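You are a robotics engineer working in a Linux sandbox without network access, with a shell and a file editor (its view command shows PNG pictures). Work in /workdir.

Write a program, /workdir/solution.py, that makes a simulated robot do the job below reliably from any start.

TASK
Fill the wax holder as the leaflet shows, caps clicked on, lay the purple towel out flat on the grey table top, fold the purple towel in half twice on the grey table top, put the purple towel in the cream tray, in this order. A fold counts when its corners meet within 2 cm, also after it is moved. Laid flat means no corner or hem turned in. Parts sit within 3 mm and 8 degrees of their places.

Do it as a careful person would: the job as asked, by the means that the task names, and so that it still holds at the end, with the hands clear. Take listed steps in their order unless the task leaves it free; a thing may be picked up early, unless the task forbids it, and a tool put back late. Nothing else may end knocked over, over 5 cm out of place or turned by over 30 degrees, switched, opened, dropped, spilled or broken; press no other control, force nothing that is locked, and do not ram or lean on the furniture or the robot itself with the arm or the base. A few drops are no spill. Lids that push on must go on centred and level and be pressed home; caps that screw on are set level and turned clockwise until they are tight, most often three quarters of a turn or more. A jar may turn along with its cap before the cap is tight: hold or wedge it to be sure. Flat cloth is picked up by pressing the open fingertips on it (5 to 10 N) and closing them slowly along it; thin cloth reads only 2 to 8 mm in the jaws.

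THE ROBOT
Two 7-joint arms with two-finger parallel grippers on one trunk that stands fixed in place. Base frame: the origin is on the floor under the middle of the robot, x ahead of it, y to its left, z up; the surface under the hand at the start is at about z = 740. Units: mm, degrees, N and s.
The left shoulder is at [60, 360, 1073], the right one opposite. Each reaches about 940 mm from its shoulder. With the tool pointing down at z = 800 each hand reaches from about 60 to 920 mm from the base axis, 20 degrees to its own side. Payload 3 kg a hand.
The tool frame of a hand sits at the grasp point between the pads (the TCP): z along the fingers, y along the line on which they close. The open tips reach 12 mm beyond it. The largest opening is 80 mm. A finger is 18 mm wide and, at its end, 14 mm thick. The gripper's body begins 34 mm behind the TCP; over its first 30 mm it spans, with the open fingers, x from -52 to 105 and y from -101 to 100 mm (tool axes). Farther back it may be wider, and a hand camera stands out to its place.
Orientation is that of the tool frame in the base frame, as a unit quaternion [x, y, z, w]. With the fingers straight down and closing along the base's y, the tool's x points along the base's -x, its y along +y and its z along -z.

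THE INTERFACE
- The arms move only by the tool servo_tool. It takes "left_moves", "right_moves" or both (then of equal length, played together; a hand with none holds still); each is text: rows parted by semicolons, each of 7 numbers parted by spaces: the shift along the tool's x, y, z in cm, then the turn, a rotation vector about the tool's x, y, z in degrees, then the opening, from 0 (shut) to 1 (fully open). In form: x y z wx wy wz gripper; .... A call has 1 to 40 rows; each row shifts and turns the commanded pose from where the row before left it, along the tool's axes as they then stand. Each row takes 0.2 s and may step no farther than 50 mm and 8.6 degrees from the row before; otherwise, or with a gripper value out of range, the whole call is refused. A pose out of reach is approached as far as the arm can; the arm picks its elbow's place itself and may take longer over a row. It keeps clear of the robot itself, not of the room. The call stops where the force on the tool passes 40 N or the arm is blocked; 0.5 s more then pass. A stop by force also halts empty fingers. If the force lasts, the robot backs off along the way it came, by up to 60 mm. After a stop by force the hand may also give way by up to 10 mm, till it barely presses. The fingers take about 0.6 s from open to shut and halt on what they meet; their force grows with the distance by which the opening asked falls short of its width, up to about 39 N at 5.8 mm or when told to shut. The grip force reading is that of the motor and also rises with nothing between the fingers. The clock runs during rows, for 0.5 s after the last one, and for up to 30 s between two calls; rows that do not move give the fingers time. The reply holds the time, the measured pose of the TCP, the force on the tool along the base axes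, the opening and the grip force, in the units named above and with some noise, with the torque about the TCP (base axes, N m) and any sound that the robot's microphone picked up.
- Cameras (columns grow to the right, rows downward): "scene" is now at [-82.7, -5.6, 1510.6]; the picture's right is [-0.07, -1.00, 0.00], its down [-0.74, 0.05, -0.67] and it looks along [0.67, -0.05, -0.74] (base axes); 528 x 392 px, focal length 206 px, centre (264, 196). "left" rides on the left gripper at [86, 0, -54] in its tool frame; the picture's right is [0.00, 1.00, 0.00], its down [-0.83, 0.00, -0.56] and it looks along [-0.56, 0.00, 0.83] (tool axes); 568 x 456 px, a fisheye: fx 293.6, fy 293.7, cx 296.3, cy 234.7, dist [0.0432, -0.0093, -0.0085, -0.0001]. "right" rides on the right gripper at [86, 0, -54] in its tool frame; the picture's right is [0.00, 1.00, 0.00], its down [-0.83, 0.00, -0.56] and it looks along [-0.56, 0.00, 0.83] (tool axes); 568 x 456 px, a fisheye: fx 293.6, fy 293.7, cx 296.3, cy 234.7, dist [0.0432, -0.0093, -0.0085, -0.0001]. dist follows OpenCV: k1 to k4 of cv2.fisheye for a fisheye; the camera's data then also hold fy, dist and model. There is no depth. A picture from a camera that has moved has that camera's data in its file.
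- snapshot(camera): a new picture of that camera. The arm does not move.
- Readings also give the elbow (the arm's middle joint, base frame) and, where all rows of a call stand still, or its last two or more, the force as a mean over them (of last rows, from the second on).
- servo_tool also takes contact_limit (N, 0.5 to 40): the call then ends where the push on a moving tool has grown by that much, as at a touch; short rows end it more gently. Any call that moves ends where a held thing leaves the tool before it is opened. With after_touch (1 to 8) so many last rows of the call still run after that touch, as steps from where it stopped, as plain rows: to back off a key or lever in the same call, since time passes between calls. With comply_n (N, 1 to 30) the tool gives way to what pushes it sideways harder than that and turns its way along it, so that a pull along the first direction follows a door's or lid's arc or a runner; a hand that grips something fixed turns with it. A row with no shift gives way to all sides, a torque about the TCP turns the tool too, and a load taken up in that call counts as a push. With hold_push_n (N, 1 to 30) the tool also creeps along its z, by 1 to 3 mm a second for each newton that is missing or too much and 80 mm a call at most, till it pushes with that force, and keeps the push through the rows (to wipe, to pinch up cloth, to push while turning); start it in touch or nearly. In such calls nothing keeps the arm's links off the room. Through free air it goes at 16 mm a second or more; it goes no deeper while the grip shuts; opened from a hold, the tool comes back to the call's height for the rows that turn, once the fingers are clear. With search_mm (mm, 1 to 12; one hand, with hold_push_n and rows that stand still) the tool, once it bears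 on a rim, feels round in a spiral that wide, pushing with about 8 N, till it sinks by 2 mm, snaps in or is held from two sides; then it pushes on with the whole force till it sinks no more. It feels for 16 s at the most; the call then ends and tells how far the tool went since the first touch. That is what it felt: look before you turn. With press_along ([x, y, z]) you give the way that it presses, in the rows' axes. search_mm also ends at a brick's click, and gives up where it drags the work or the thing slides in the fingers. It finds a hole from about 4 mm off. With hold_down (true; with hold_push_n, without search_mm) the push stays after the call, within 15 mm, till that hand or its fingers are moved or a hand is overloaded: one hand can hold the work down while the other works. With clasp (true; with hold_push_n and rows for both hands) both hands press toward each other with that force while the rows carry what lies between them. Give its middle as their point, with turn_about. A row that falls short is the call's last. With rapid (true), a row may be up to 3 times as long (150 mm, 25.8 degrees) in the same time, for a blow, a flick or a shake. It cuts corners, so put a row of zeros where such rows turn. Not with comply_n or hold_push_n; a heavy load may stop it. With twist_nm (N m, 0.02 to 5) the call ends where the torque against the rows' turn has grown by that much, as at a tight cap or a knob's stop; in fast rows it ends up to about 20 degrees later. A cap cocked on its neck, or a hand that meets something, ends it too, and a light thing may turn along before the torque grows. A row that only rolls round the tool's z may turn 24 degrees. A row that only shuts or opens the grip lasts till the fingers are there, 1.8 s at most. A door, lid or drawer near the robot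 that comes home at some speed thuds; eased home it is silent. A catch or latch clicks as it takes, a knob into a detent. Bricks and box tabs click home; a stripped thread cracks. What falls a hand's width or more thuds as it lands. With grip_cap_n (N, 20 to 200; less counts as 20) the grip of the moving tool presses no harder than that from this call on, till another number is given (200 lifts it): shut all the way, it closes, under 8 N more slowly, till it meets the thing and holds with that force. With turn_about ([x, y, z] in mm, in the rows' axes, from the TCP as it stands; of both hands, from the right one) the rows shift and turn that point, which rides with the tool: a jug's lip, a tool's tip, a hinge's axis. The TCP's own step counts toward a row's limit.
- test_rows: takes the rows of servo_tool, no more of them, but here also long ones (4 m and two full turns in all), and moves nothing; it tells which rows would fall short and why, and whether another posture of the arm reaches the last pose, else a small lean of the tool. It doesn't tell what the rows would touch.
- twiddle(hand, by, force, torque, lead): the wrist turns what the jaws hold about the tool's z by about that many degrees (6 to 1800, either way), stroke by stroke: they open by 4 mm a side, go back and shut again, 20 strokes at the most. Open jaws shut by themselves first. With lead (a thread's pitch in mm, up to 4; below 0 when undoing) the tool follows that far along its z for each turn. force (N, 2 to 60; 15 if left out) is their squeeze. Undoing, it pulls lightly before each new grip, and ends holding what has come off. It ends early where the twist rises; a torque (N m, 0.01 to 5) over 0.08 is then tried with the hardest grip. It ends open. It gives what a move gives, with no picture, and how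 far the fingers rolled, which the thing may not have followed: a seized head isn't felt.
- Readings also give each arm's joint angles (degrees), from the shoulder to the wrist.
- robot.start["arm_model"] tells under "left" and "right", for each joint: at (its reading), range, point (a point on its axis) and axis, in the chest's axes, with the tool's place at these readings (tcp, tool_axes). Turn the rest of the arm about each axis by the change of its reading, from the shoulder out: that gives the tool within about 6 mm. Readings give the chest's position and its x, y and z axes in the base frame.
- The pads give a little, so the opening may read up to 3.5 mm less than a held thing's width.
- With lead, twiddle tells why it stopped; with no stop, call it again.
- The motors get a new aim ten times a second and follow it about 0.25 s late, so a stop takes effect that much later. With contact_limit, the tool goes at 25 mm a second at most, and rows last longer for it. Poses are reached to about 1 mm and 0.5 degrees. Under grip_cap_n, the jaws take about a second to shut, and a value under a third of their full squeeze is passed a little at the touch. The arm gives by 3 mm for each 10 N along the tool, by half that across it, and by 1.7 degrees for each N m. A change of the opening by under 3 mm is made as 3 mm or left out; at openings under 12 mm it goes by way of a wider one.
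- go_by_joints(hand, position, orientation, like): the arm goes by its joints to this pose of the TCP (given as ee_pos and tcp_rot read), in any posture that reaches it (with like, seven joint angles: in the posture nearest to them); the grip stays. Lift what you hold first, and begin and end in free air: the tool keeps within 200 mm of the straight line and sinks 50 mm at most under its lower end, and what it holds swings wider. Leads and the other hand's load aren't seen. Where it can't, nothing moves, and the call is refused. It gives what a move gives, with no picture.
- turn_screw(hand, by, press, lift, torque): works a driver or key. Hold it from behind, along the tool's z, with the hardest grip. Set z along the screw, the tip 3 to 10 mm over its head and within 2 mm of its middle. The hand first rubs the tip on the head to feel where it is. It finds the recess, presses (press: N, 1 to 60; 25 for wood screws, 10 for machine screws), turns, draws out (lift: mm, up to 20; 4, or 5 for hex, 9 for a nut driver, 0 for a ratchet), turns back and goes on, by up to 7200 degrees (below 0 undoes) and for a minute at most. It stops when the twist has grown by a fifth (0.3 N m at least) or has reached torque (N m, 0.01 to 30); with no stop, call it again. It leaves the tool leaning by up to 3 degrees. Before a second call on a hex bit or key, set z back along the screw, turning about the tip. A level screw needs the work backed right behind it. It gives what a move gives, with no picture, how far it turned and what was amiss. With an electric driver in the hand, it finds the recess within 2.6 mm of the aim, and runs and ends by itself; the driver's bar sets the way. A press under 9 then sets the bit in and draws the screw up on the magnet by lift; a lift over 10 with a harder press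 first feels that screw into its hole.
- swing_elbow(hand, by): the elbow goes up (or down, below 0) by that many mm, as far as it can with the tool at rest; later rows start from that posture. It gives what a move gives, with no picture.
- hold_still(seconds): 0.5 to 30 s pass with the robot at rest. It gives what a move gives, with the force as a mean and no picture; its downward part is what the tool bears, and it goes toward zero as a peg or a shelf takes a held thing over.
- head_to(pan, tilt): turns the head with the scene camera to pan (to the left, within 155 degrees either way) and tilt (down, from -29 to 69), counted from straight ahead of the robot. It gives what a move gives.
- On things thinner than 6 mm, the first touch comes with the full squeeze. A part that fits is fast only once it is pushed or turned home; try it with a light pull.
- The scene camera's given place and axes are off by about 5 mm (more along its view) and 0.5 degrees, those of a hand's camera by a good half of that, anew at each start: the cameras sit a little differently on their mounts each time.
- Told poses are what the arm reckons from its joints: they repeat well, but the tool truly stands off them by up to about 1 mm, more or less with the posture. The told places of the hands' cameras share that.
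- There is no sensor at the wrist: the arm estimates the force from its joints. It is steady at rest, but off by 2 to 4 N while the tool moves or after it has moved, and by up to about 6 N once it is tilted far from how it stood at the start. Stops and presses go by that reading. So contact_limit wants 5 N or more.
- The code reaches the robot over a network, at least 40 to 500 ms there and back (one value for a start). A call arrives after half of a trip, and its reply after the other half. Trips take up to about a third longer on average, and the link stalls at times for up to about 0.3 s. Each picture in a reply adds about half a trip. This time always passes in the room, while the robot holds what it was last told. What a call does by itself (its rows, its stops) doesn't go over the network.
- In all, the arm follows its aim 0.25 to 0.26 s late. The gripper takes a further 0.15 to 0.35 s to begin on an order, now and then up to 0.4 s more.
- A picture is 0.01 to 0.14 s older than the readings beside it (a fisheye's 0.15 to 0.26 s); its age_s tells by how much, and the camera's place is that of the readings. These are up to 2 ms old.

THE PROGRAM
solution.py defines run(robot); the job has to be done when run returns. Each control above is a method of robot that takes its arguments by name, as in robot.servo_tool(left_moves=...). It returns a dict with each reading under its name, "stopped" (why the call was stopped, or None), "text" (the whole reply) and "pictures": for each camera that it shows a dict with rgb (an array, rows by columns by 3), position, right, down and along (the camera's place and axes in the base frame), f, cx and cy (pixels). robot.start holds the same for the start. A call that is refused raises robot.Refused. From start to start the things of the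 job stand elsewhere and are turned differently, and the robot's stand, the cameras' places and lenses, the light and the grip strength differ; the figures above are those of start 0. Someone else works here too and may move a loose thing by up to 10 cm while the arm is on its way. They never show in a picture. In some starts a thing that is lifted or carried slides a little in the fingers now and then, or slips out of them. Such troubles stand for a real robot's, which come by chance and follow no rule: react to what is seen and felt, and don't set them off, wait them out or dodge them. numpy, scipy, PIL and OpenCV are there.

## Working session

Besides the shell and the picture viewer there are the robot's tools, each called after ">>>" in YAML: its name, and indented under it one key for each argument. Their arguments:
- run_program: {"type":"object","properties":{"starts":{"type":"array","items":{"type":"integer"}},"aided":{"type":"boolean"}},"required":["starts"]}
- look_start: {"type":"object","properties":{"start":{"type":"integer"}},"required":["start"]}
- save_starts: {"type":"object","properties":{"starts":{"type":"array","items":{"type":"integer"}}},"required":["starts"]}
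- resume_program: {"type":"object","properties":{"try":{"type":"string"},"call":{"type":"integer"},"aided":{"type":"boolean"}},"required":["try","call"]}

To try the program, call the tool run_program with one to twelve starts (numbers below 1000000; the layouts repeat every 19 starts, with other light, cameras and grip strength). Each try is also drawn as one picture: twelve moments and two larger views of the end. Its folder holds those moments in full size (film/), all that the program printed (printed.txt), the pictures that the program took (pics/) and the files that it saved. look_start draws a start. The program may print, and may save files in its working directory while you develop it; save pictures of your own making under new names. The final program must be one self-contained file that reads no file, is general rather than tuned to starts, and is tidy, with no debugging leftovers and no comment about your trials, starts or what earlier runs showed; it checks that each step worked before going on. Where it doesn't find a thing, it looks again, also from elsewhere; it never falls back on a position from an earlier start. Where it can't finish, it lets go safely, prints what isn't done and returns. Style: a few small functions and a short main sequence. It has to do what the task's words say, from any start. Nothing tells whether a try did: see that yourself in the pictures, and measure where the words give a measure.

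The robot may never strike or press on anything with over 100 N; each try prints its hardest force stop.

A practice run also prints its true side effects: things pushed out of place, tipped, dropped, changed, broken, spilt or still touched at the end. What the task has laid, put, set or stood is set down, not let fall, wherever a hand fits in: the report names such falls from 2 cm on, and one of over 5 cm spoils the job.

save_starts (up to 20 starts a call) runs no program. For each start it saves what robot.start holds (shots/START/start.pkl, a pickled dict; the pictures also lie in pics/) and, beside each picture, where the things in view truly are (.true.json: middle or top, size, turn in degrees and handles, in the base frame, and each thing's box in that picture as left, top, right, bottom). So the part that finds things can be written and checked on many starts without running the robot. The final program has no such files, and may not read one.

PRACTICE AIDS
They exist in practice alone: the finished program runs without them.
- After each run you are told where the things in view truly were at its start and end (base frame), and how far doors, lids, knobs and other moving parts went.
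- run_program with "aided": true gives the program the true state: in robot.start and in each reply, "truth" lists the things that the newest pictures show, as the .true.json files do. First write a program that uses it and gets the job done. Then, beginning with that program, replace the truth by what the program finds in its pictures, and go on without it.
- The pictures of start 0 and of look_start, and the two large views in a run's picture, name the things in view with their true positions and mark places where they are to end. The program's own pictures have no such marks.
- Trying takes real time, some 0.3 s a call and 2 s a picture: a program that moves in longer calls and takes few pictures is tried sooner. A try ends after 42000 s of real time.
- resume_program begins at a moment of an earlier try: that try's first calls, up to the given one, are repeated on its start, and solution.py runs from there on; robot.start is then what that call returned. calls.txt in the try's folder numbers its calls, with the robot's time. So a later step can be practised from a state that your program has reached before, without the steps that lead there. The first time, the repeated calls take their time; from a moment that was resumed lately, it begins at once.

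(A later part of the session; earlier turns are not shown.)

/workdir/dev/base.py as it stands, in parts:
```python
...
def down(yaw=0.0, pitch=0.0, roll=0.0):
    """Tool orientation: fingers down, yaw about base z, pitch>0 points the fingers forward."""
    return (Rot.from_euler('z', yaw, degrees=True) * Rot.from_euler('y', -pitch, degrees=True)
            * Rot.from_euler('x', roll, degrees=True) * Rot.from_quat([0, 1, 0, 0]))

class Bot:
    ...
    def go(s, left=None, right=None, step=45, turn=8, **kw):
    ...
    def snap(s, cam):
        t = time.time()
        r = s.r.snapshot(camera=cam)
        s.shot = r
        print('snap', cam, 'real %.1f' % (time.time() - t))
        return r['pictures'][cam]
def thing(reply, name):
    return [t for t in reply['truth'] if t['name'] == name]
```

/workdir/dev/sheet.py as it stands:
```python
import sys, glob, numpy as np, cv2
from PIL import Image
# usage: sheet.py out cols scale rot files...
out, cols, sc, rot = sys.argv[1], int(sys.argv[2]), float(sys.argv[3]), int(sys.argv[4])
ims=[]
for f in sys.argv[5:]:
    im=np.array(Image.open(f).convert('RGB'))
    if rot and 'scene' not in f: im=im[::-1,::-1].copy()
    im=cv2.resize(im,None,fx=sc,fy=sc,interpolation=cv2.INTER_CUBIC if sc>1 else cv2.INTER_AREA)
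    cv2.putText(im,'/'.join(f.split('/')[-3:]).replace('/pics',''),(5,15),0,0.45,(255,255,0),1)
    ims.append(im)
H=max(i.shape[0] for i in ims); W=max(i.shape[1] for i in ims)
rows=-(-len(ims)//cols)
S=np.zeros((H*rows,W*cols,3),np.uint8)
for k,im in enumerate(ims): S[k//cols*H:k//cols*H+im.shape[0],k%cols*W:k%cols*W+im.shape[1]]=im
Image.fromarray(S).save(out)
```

View /workdir/dev/a.png

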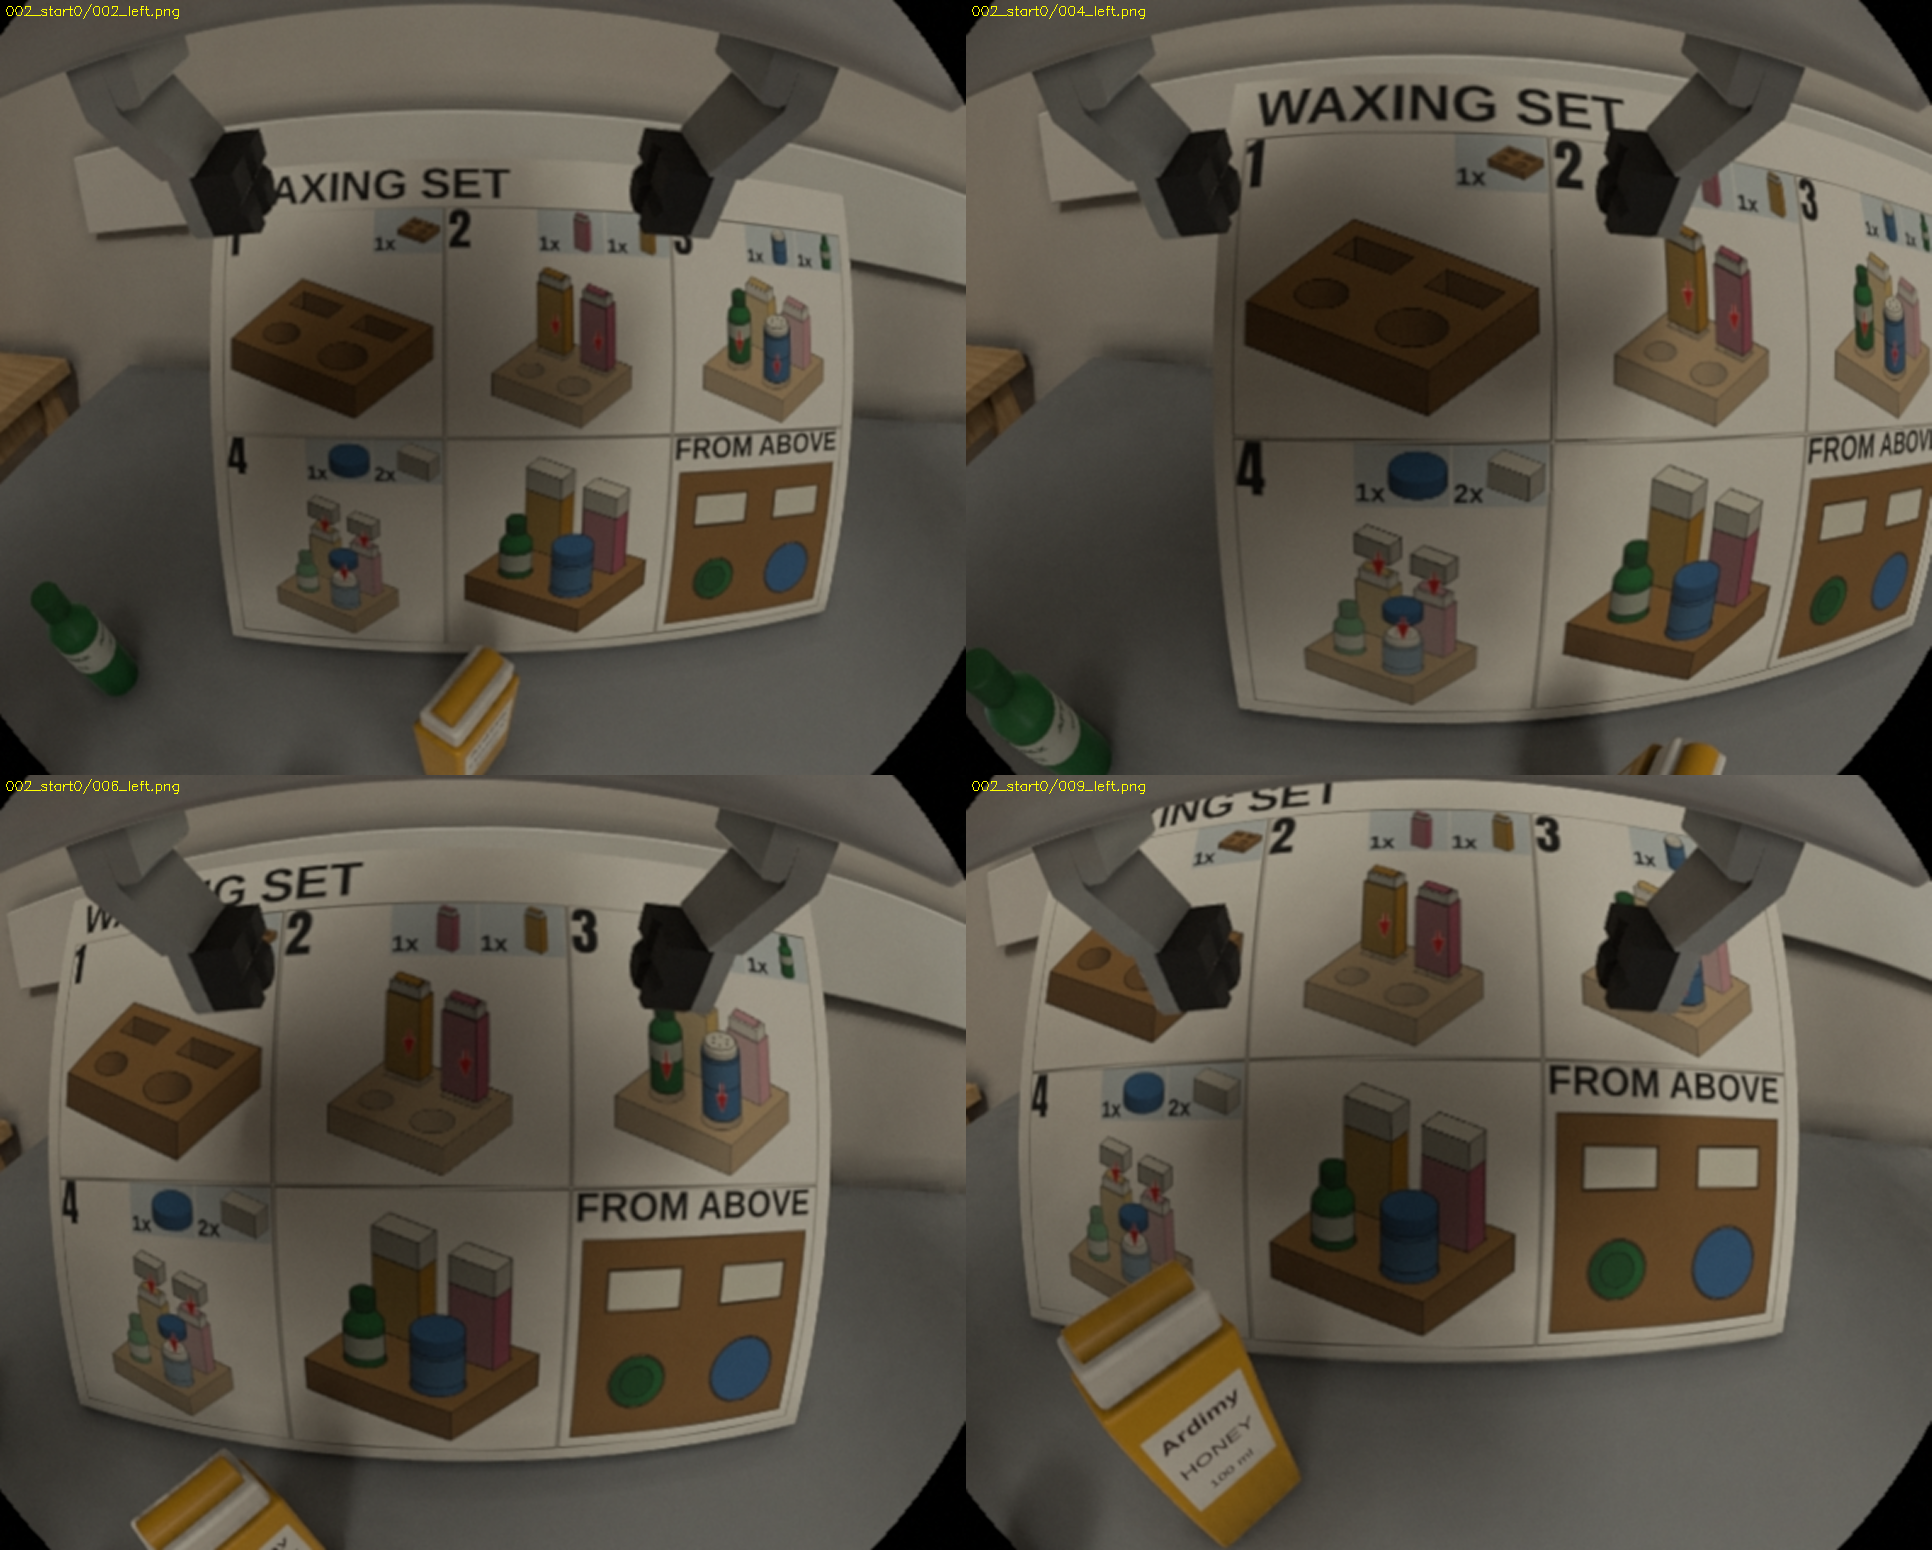

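View /workdir/dev/b.png

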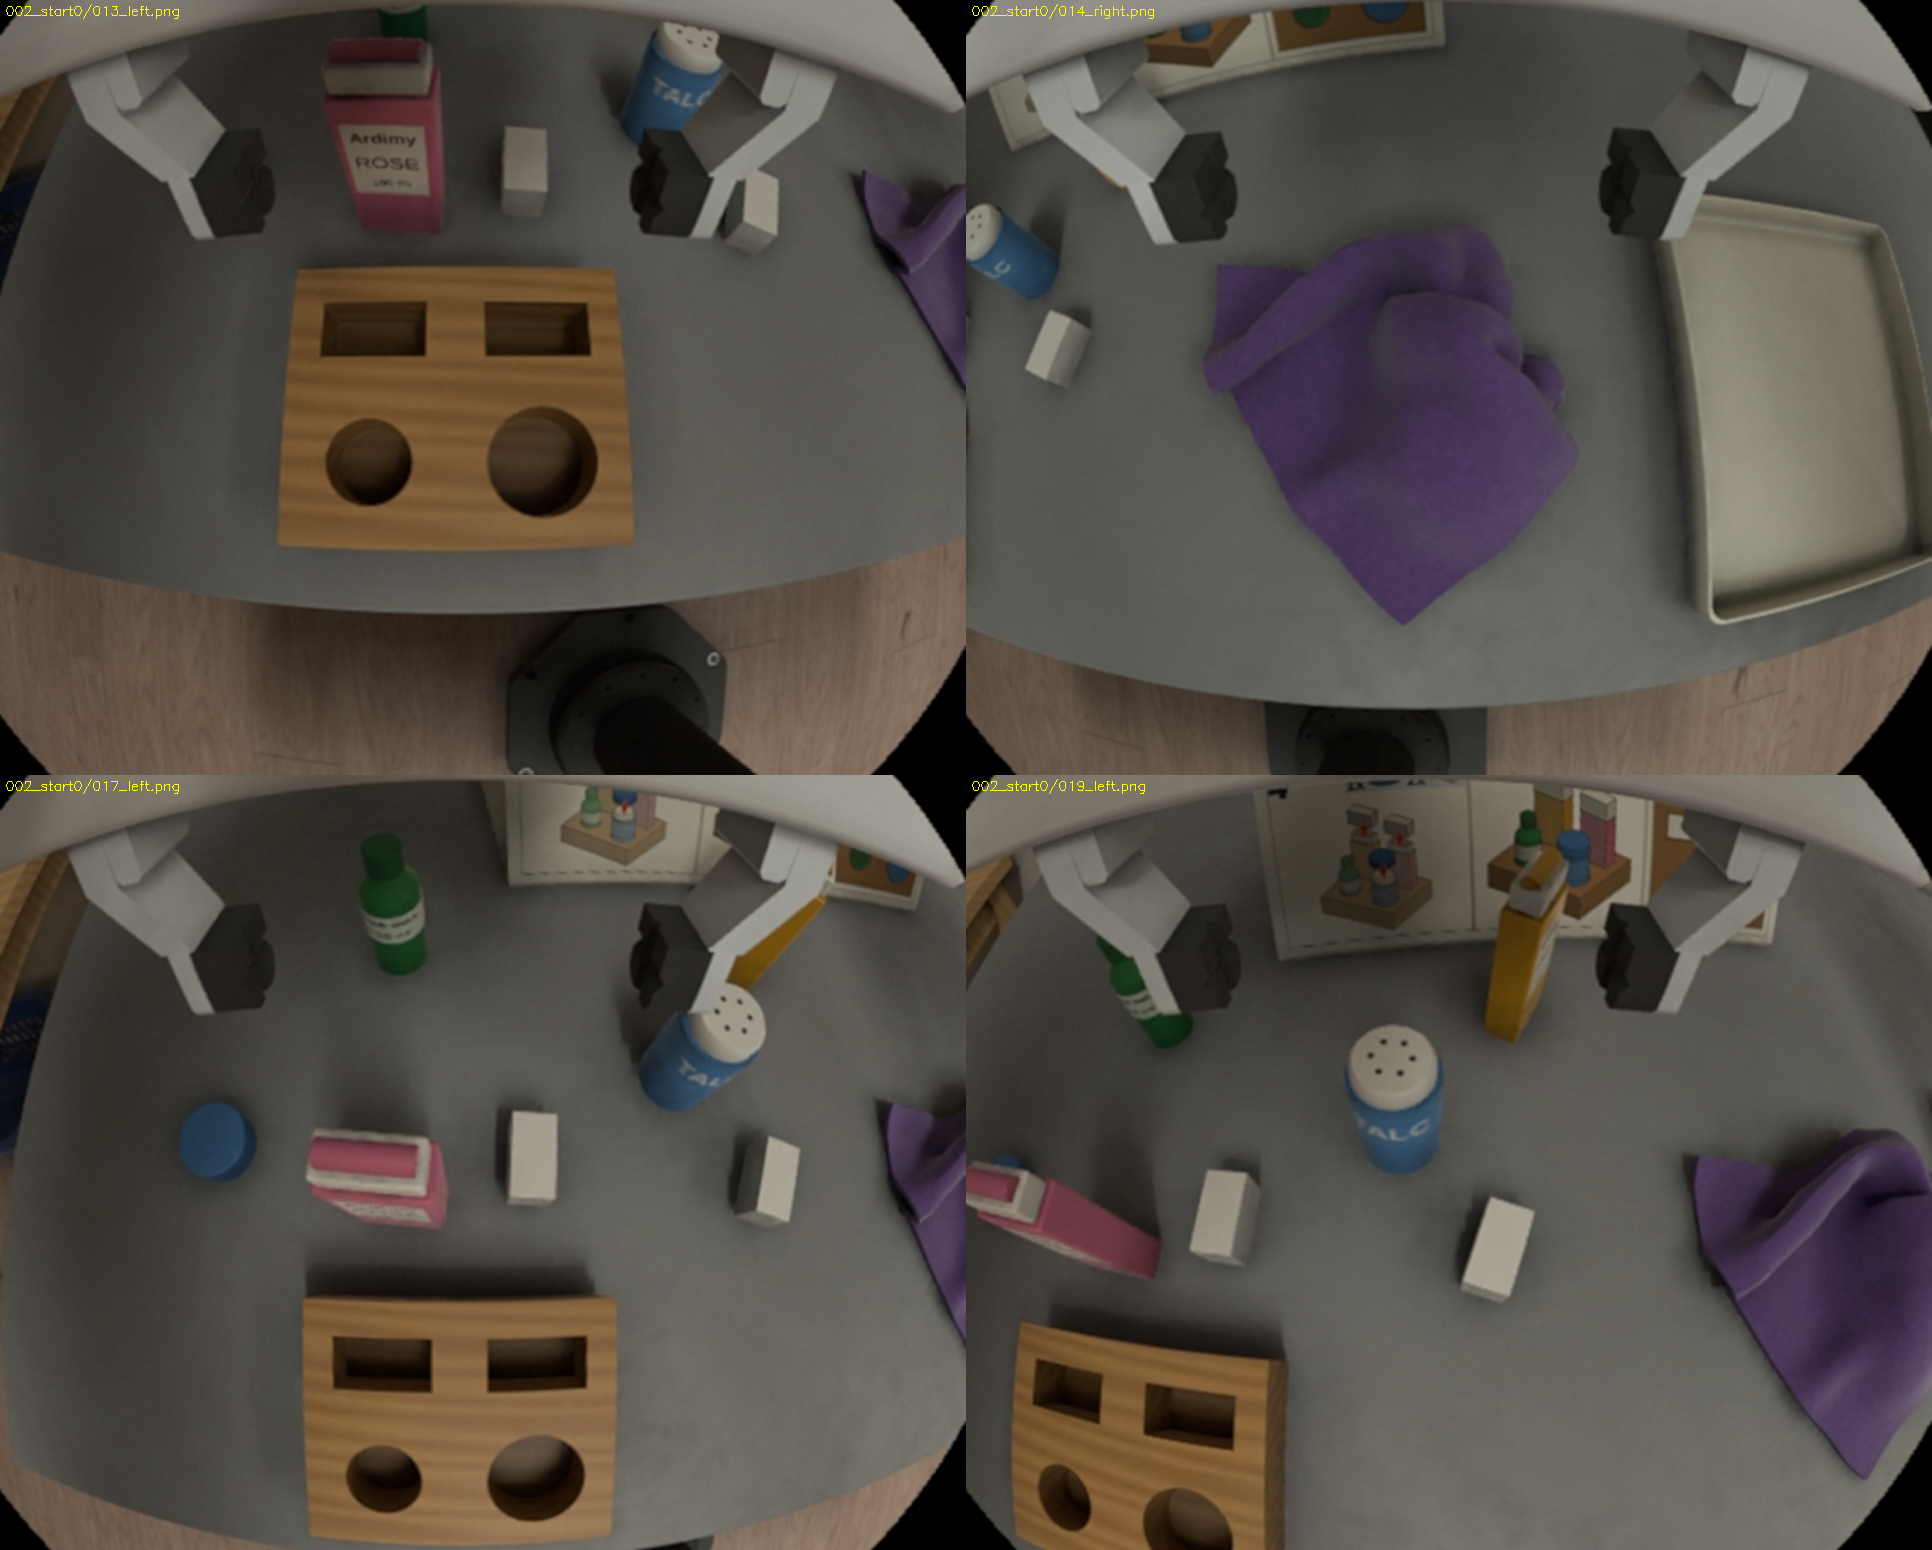

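```bash
cd /workdir; cat >> dev/base.py <<'E'
def towel(b, cam='scene'):
    b.snap(cam)
    t = thing(b.shot, 'purple towel')
    if t:
        t = t[0]; print('TOWEL', t['own_corners'], t['lies_open'], t['top_z'], 'outline', t['corners'])
        return np.array(t['own_corners'])
def start_no():
    import os
    return int(os.getcwd().split('start')[-1].split('_')[0])
def unit(v):
    v = np.asarray(v, float); return v / np.linalg.norm(v)
def still(b, hands, g0, g1, n, **kw):
    rows = '; '.join('0 0 0 0 0 0 %.3f' % g for g in np.linspace(g0, g1, n + 1)[1:])
    t = time.time()
    b.last = b.r.servo_tool(**{h + '_moves': rows for h in hands}, **kw)
    for h in hands:
        b.grip[h] = g1
        print('still', h, b.last[h + '_ee_pos'], 'F', b.last[h + '_contact_force'], 'w', b.last[h + '_grip_width'], b.last[h + '_gripper_force'], 't', b.last['time'], 'real %.1f' % (time.time() - t), b.last['stopped'])
    extra(b.last)
def extra(r):
    known = ('time', 'left_', 'right_', 'chest', 'head pan', 'left joints', 'right joints')
    e = [l for l in r['text'].split('\n') if not l.startswith(known)]
    if e: print('   >>', e)
E
cat > dev/e2.py <<'E'
def run(robot):
    b = Bot(robot)
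    c = towel(b)
    A, B = c[2], c[3]
    pa = A + [-12, -18, 0]; pb = B + [24, -3, 0]
    Ra, Rb = down(-30), down(0)
    b.go(left=[([pa[0], pa[1], 1000], Ra, 0.6), ([pa[0], pa[1], 800], Ra, 0.6)], right=[([pb[0], pb[1] - 200, 1000], Rb)])
    b.snap('left')
    b.go(left=[([pa[0], pa[1], 745], Ra)], contact_limit=6); extra(b.last)
    b.snap('left')
    still(b, ['left'], 0.6, 0, 10, hold_push_n=7)
    b.snap('left')
    b.go(left=[([pa[0], pa[1], 800], Ra)])
    towel(b, 'left')
    b.go(left=[([pa[0], pa[1]+60, 830], Ra)])
    c = towel(b); B = c[3]; pb = B + [24, -3, 0]
    b.go(right=[([pb[0], pb[1], 900], Rb, 0.6), ([pb[0], pb[1], 790], Rb, 0.6)])
    b.snap('right')
    b.go(right=[([pb[0], pb[1], 745], Rb)], contact_limit=6); extra(b.last)
    b.snap('right')
    still(b, ['right'], 0.6, 0, 10, hold_push_n=7)
    b.snap('right')
    b.go(right=[([pb[0], pb[1], 830], Rb)])
    towel(b, 'right')
    b.go(left=[([600, 80, 950], down(0)), ([550, 50, 1100], down(0))], right=[([480, -130, 950], down(0)), ([550, -200, 1100], down(0))], step=20)
    towel(b); b.snap('left'); b.snap('right')
E
cat dev/base.py dev/e2.py > solution.py
```

```text
(no output)
```

>>> run_program:
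  starts: [0]
  aided: true

```text
start 0: the program ran to its end; ended at 31 s after 23 calls; force stops 0; side effects: wx towel is still touched; picture: runs/003_start0/film.png
truly, at the start (base frame, mm): wooden holder middle [481.0, 319.0, 757.0], turned -90.0 degrees; yellow wax cartridge middle [759.0, 122.0, 800.0], turned 152.0 degrees; pink wax cartridge middle [592.0, 348.0, 800.0], turned -95.0 degrees; green oil bottle middle [751.0, 357.0, 788.0], turned -103.0 degrees; blue talc shaker middle [667.0, 192.0, 780.0], turned 85.0 degrees; cartridge cap middle [614.0, 282.0, 753.0], turned -4.0 degrees; cartridge cap middle [600.0, 142.0, 753.0], turned -19.0 degrees; talc cap middle [625.0, 460.0, 748.0], turned -159.0 degrees; purple towel middle [575.0, -109.0, 766.0], its own corners [[517.0, -181.0, 743.0], [609.0, -105.0, 742.0], [653.0, 21.0, 756.0], [438.0, -98.0, 744.0]], 27% lying open; grey table top top [760.0, -50.0, 740.0], turned -90.0 degrees; cream tray inside top [565.0, -385.0, 744.0], turned -90.0 degrees; cream tray middle [565.0, -385.0, 754.0], turned -90.0 degrees; waxing leaflet middle [933.0, 91.0, 873.0], turned -82.0 degrees
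truly, at the end (base frame, mm): wooden holder middle [481.0, 319.0, 757.0], turned -90.0 degrees; yellow wax cartridge middle [759.0, 122.0, 800.0], turned 152.0 degrees; pink wax cartridge middle [592.0, 348.0, 800.0], turned -95.0 degrees; green oil bottle middle [751.0, 357.0, 788.0], turned -103.0 degrees; blue talc shaker middle [667.0, 192.0, 780.0], turned 85.0 degrees; cartridge cap middle [614.0, 282.0, 753.0], turned -4.0 degrees; cartridge cap middle [600.0, 142.0, 753.0], turned -19.0 degrees; talc cap middle [625.0, 460.0, 748.0], turned -159.0 degrees; purple towel middle [553.0, -71.0, 913.0], its own corners [[544.0, -178.0, 743.0], [578.0, -25.0, 743.0], [551.0, 50.0, 1087.0], [521.0, -199.0, 1091.0]], 17% lying open; cream tray inside top [565.0, -385.0, 744.0], turned -90.0 degrees; cream tray middle [565.0, -385.0, 754.0], turned -90.0 degrees
 force on the tool changed by as much as was asked; the commanded pose now lies on the row's line, as far along as the tool got"]
snap left real 0.8
still left [641.2, 2.1, 756.0] F [-1.3, -0.8, 7.9] w 3.7 39.4 t 10.6 real 9.4 None
snap left real 0.7
go left n 1 aim [641.   3. 800.] at [640.9, 4.4, 796.5] F [0.7, -0.6, 0.6] w 3.7 38.9 t 11.6 real 2.9 None []
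snap left real 0.9
TOWEL [[517.0, -181.0, 743.0], [609.0, -105.0, 742.0], [642.0, 3.0, 783.0], [438.0, -98.0, 744.0]] 0.27 826.0 outline [[667.0, -105.0, 747.0], [622.0, 24.0, 787.0], [438.0, -98.0, 744.0], [532.0, -189.0, 772.0]]
go left n 2 aim [641.  63. 830.] at [640.4, 62.8, 829.5] F [-0.3, -1.1, 0.2] w 3.7 38.5 t 12.7 real 3.0 None []
snap scene real 0.6
TOWEL [[517.0, -182.0, 743.0], [609.0, -105.0, 743.0], [642.0, 62.0, 816.0], [430.0, -54.0, 747.0]] 0.35 828.0 outline [[665.0, -51.0, 748.0], [621.0, 83.0, 820.0], [430.0, -54.0, 747.0], [517.0, -182.0, 743.0]]
go right n 9 aim [454. -57. 790.] at [453.7, -56.6, 790.1] F [-0.5, 0.2, 0.2] w 48.0 0.0 t 15.2 real 6.6 None []
snap right real 1.0
go right n 2 aim [454. -57. 745.] at [454.2, -56.8, 756.0] F [-0.7, -1.1, 1.5] w 48.0 0.1 t 17.9 real 6.9 stopped in row 2 (right hand): the force on the tool changed by as much as was asked; the commanded pose now lies on the row's line, as far along as the tool got []
   >> ["stopped in row 2 (right hand): the force on the tool changed by as much as was asked; the commanded pose now lies on the row's line, as far along as the tool got"]
snap right real 1.0
still right [454.8, -56.3, 755.3] F [-1.3, 0.1, 6.7] w 4.0 12.6 t 25.6 real 25.1 None
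snap right real 0.8
go right n 2 aim [454. -57. 830.] at [453.3, -57.8, 827.0] F [-0.4, -1.0, -1.0] w 4.0 12.2 t 26.8 real 3.1 None []
snap right real 0.7
TOWEL [[517.0, -182.0, 743.0], [609.0, -105.0, 743.0], [642.0, 61.0, 817.0], [425.0, -54.0, 818.0]] 0.35 828.0 outline [[667.0, -47.0, 747.0], [619.0, 81.0, 818.0], [425.0, -54.0, 818.0], [517.0, -182.0, 743.0]]
go left n 17 aim [ 550.   50. 1100.] at [550.0, 50.2, 1100.7] F [-1.0, -2.5, -0.2] w 3.7 38.8 t 30.9 real 9.8 None []
go right n 17 aim [ 550. -200. 1100.] at [550.1, -200.2, 1099.7] F [-0.1, 2.0, -0.5] w 4.0 12.9 t 30.9 real 9.8 None []
snap scene real 0.7
TOWEL [[543.0, -177.0, 743.0], [578.0, -25.0, 743.0], [551.0, 50.0, 1087.0], [521.0, -199.0, 1092.0]] 0.17 1099.0 outline [[574.0, 60.0, 964.0], [522.0, 43.0, 1086.0], [521.0, -199.0, 1092.0], [562.0, -197.0, 1082.0]]
snap left real 0.9
snap right real 0.9
```

```bash
cd /workdir; head -20 runs/003_start0/printed.txt; python3 dev/sheet.py dev/a.png 4 0.85 1 $(ls runs/003_start0/pics/*.png | tail -n +5)
```

```text
snap scene real 0.4
TOWEL [[517.0, -181.0, 743.0], [609.0, -105.0, 742.0], [653.0, 21.0, 756.0], [438.0, -98.0, 744.0]] 0.27 827.0 outline [[671.0, -133.0, 756.0], [653.0, 21.0, 756.0], [438.0, -98.0, 744.0], [531.0, -189.0, 771.0]]
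go left n 12 aim [641.   3. 800.] at [641.3, 2.5, 799.9] F [-0.9, -0.9, 1.1] w 48.0 0.1 t 3.3 real 2.0 None []
go right n 12 aim [ 462. -301. 1000.] at [462.0, -301.0, 999.7] F [-0.3, -0.5, -0.2] w 80.0 0.0 t 3.3 real 2.0 None []
snap left real 1.0
go left n 2 aim [641.   3. 745.] at [641.2, 2.8, 757.4] F [0.2, -1.1, 1.3] w 48.0 0.0 t 6.1 real 5.9 stopped in row 2 (left hand): the force on the tool changed by as much as was asked; the commanded pose now lies on the row's line, as far along as the tool got []
   >> ["stopped in row 2 (left hand): the force on the tool changed by as much as was asked; the commanded pose now lies on the row's line, as far along as the tool got"]
snap left real 0.8
still left [641.2, 2.1, 756.0] F [-1.3, -0.8, 7.9] w 3.7 39.4 t 10.6 real 9.4 None
snap left real 0.7
go left n 1 aim [641.   3. 800.] at [640.9, 4.4, 796.5] F [0.7, -0.6, 0.6] w 3.7 38.9 t 11.6 real 2.9 None []
snap left real 0.9
TOWEL [[517.0, -181.0, 743.0], [609.0, -105.0, 742.0], [642.0, 3.0, 783.0], [438.0, -98.0, 744.0]] 0.27 826.0 outline [[667.0, -105.0, 747.0], [622.0, 24.0, 787.0], [438.0, -98.0, 744.0], [532.0, -189.0, 772.0]]
go left n 2 aim [641.  63. 830.] at [640.4, 62.8, 829.5] F [-0.3, -1.1, 0.2] w 3.7 38.5 t 12.7 real 3.0 None []
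snap scene real 0.6
TOWEL [[517.0, -182.0, 743.0], [609.0, -105.0, 743.0], [642.0, 62.0, 816.0], [430.0, -54.0, 747.0]] 0.35 828.0 outline [[665.0, -51.0, 748.0], [621.0, 83.0, 820.0], [430.0, -54.0, 747.0], [517.0, -182.0, 743.0]]
go right n 9 aim [454. -57. 790.] at [453.7, -56.6, 790.1] F [-0.5, 0.2, 0.2] w 48.0 0.0 t 15.2 real 6.6 None []
snap right real 1.0
go right n 2 aim [454. -57. 745.] at [454.2, -56.8, 756.0] F [-0.7, -1.1, 1.5] w 48.0 0.1 t 17.9 real 6.9 stopped in row 2 (right hand): the force on the tool changed by as much as was asked; the commanded pose now lies on the row's line, as far along as the tool got []
   >> ["stopped in row 2 (right hand): the force on the tool changed by as much as was asked; the commanded pose now lies on the row's line, as far along as the tool got"]
```

View /workdir/dev/a.png

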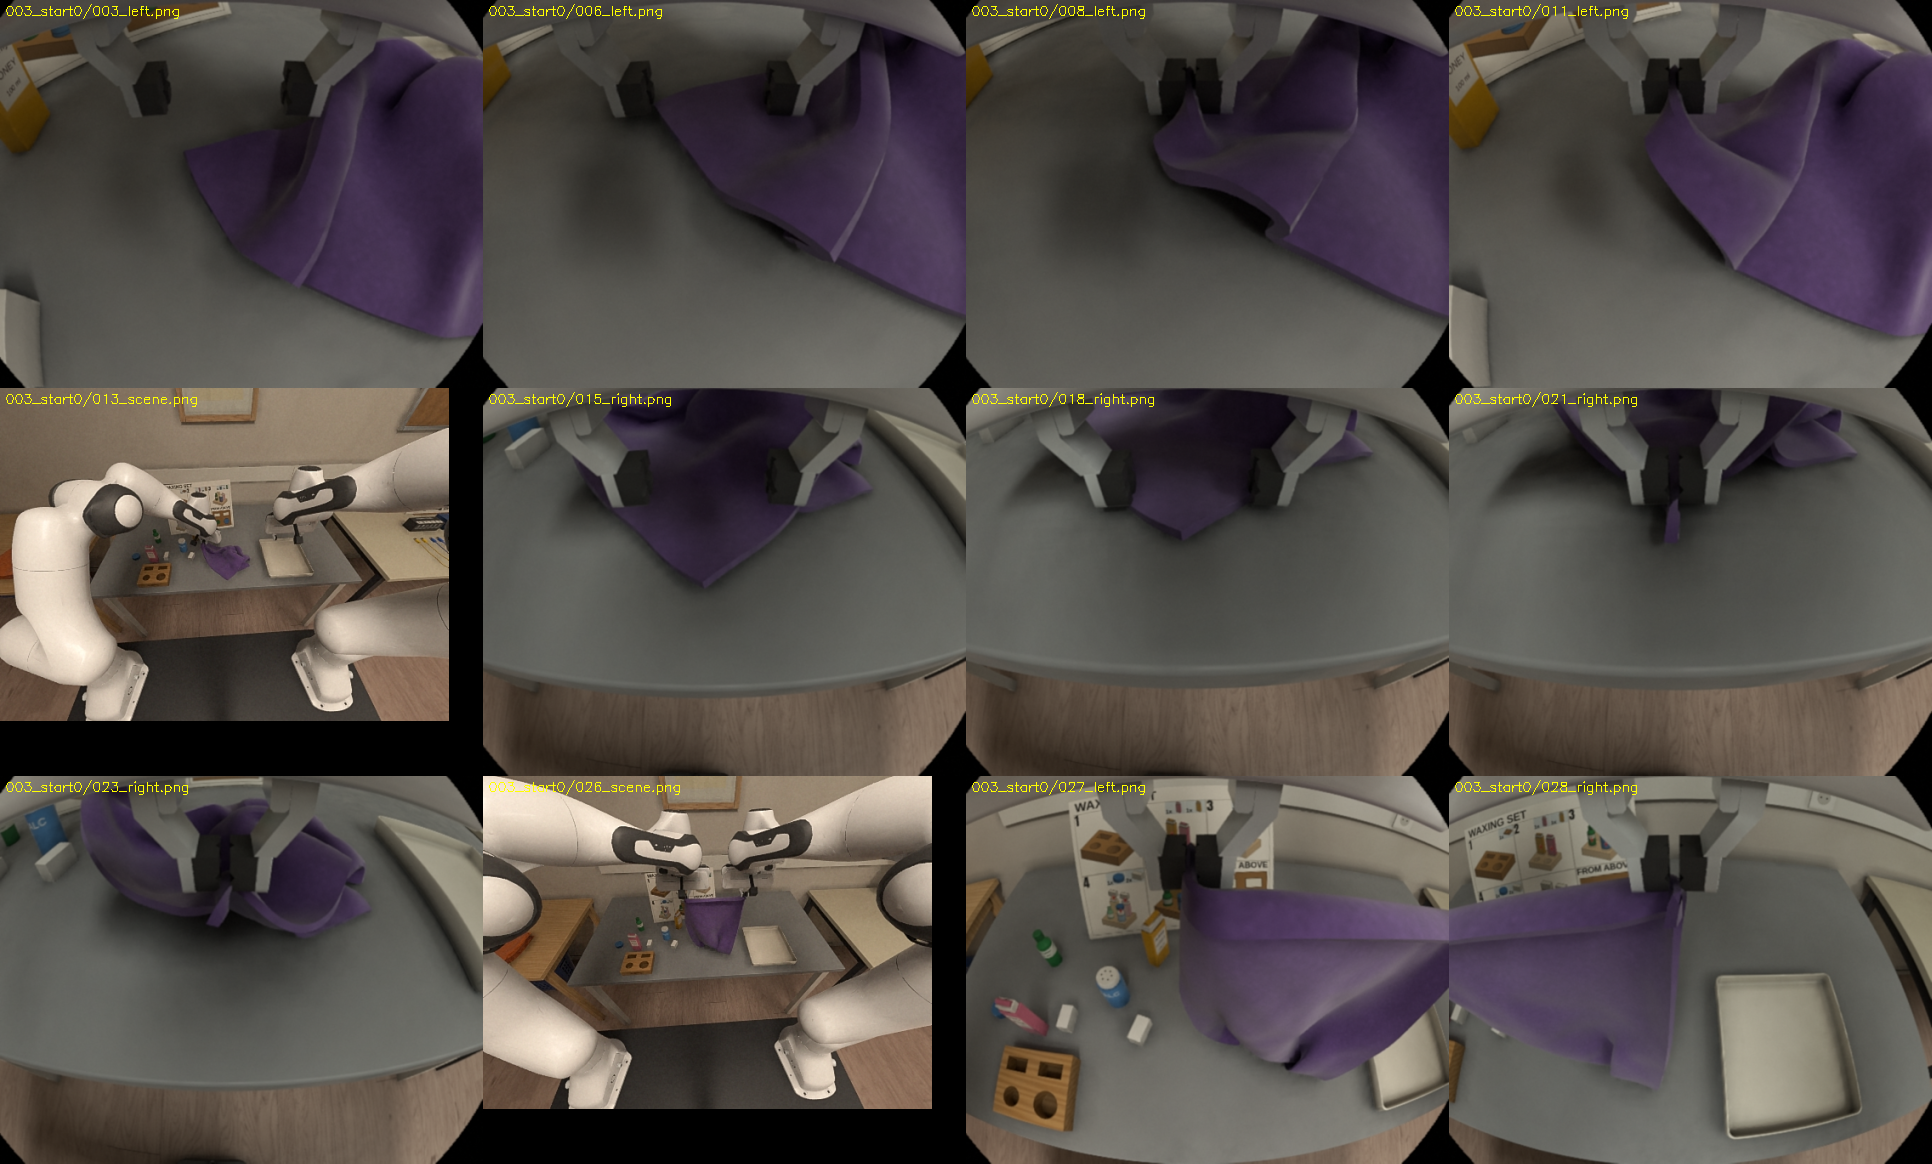

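View /workdir/runs/003_start0/film.png

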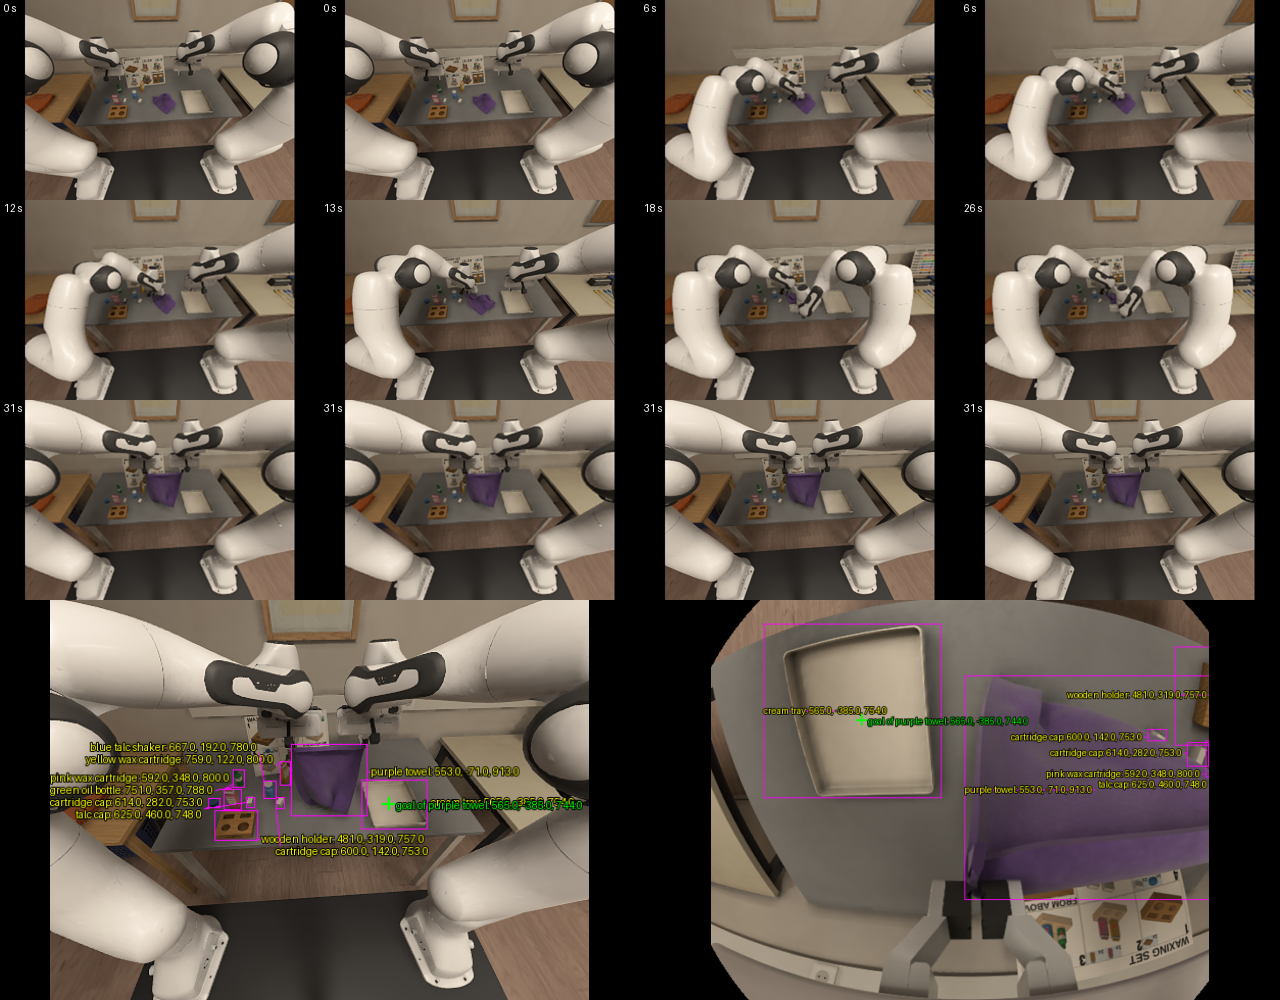

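```bash
cd /workdir; cat > dev/e3.py <<'E'
def run(robot):
    b = Bot(robot)
    b.grip = {'left': 0, 'right': 0}
    b.go(left=[([500, 60, 1300], down(0))], right=[([500, -200, 1300], down(0))], step=20)
    towel(b)
    for w in (270, 280, 290):
        b.go(left=[([500, -70 + w / 2, 1300], down(0))], right=[([500, -70 - w / 2, 1300], down(0))], step=20)
        towel(b)
    b.snap('left'); b.snap('right')
E
cat dev/base.py dev/e3.py > solution.py
```

```text
(no output)
```

>>> resume_program:
  try: "runs/003_start0"
  call: 20
  aided: true

```text
start 0: the program ran to its end; ended at 37 s after 10 calls; force stops 0; side effects: wx towel is still touched; picture: runs/004_start0/film.png
truly, at the start (base frame, mm): wooden holder middle [481.0, 319.0, 757.0], turned -90.0 degrees; yellow wax cartridge middle [759.0, 122.0, 800.0], turned 152.0 degrees; pink wax cartridge middle [592.0, 348.0, 800.0], turned -95.0 degrees; green oil bottle middle [751.0, 357.0, 788.0], turned -103.0 degrees; blue talc shaker middle [667.0, 192.0, 780.0], turned 85.0 degrees; cartridge cap middle [614.0, 282.0, 753.0], turned -4.0 degrees; cartridge cap middle [600.0, 142.0, 753.0], turned -19.0 degrees; talc cap middle [625.0, 460.0, 748.0], turned -159.0 degrees; purple towel middle [575.0, -109.0, 766.0], its own corners [[517.0, -181.0, 743.0], [609.0, -105.0, 742.0], [653.0, 21.0, 756.0], [438.0, -98.0, 744.0]], 27% lying open; grey table top top [760.0, -50.0, 740.0], turned -90.0 degrees; cream tray inside top [565.0, -385.0, 744.0], turned -90.0 degrees; cream tray middle [565.0, -385.0, 754.0], turned -90.0 degrees; waxing leaflet middle [933.0, 91.0, 873.0], turned -82.0 degrees
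truly, at the end (base frame, mm): wooden holder middle [481.0, 319.0, 757.0], turned -90.0 degrees; yellow wax cartridge middle [759.0, 122.0, 800.0], turned 152.0 degrees; pink wax cartridge middle [592.0, 348.0, 800.0], turned -95.0 degrees; green oil bottle middle [751.0, 357.0, 788.0], turned -103.0 degrees; blue talc shaker middle [667.0, 192.0, 780.0], turned 85.0 degrees; cartridge cap middle [614.0, 282.0, 753.0], turned -4.0 degrees; cartridge cap middle [600.0, 142.0, 753.0], turned -19.0 degrees; talc cap middle [625.0, 460.0, 748.0], turned -159.0 degrees; purple towel middle [492.0, -58.0, 1111.0], its own corners [[492.0, -197.0, 905.0], [487.0, 83.0, 910.0], [500.0, 71.0, 1287.0], [471.0, -207.0, 1294.0]], 6% lying open; cream tray inside top [565.0, -385.0, 744.0], turned -90.0 degrees
go left n 11 aim [ 500.   60. 1300.] at [499.2, 58.1, 1299.9] F [0.4, -6.7, -0.4] w 4.0 38.6 t 33.7 real 6.4 None []
go right n 11 aim [ 500. -200. 1300.] at [499.6, -199.1, 1300.6] F [-0.6, 5.7, 0.0] w 4.3 13.5 t 33.7 real 6.4 None []
snap scene real 0.5
TOWEL [[513.0, -204.0, 903.0], [478.0, 79.0, 908.0], [501.0, 59.0, 1287.0], [471.0, -199.0, 1292.0]] 0.08 1298.0 outline [[513.0, -204.0, 903.0], [516.0, 77.0, 1147.0], [478.0, 79.0, 908.0], [471.0, -199.0, 1292.0]]
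go left n 1 aim [ 500.   65. 1300.] at [499.9, 62.6, 1300.0] F [-0.5, -13.3, -0.9] w 4.3 39.0 t 35.3 real 2.6 None []
go right n 1 aim [ 500. -205. 1300.] at [498.6, -201.7, 1300.4] F [-1.2, 12.4, -0.3] w 3.1 38.9 t 35.3 real 2.6 None []
snap scene real 0.4
TOWEL [[479.0, -204.0, 903.0], [506.0, 81.0, 906.0], [501.0, 63.0, 1287.0], [470.0, -202.0, 1292.0]] 0.07 1299.0 outline [[519.0, 79.0, 1164.0], [504.0, 84.0, 1043.0], [470.0, -202.0, 1292.0], [497.0, -203.0, 1286.0]]
go left n 1 aim [ 500.   70. 1300.] at [498.9, 66.1, 1300.1] F [0.8, -23.7, -0.7] w 5.3 39.0 t 36.2 real 1.3 None []
go right n 1 aim [ 500. -210. 1300.] at [499.7, -205.9, 1300.5] F [-1.8, 21.6, 0.6] w 3.1 39.1 t 36.2 real 1.3 None []
snap scene real 0.4
TOWEL [[492.0, -200.0, 903.0], [488.0, 81.0, 907.0], [500.0, 67.0, 1287.0], [471.0, -204.0, 1292.0]] 0.06 1299.0 outline [[514.0, 84.0, 1165.0], [489.0, 83.0, 992.0], [471.0, -204.0, 1292.0], [498.0, -206.0, 1286.0]]
go left n 1 aim [ 500.   75. 1300.] at [498.4, 70.0, 1300.5] F [0.3, -36.3, -1.4] w 6.2 38.2 t 37.1 real 1.8 None []
go right n 1 aim [ 500. -215. 1300.] at [498.7, -209.8, 1300.2] F [-1.6, 35.1, 0.8] w 3.1 39.0 t 37.1 real 1.8 None []
snap scene real 0.5
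TOWEL [[502.0, -195.0, 905.0], [485.0, 81.0, 910.0], [500.0, 71.0, 1287.0], [471.0, -207.0, 1293.0]] 0.07 1300.0 outline [[513.0, 85.0, 1167.0], [485.0, 83.0, 995.0], [471.0, -207.0, 1293.0], [496.0, -209.0, 1284.0]]
snap left real 1.0
snap right real 1.0
```

```bash
cd /workdir; cat > dev/e3.py <<'E'
def run(robot):
    b = Bot(robot)
    b.grip = {'left': 0, 'right': 0}
    w = 256; y = -70
    def both(pts, **kw):
        b.go(left=[([x, y + w / 2, z], down(0, p)) for x, z, p in pts], right=[([x, y - w / 2, z], down(0, p)) for x, z, p in pts], **kw)
    both([(600, 1200, 0), (810, 1170, 20)], step=20)
    towel(b)
    both([(790, 1125, 20), (640, 960, 10)], step=15)
    towel(b)
    both([(500, 820, 0), (430, 765, 0)], step=15)
    towel(b); b.snap('left'); b.snap('right')
    still(b, ['left', 'right'], 0, 0.4, 4)
    towel(b, 'left'); b.snap('right')
    both([(430, 850, 0)], step=15)
    b.go(left=[([520, 150, 1050], down(0, 0), 1)], right=[([600, -70, 1050], down(0, -20), 1)])
    towel(b, 'right'); b.snap('left')
E
cat dev/base.py dev/e3.py > solution.py
```

```text
(no output)
```

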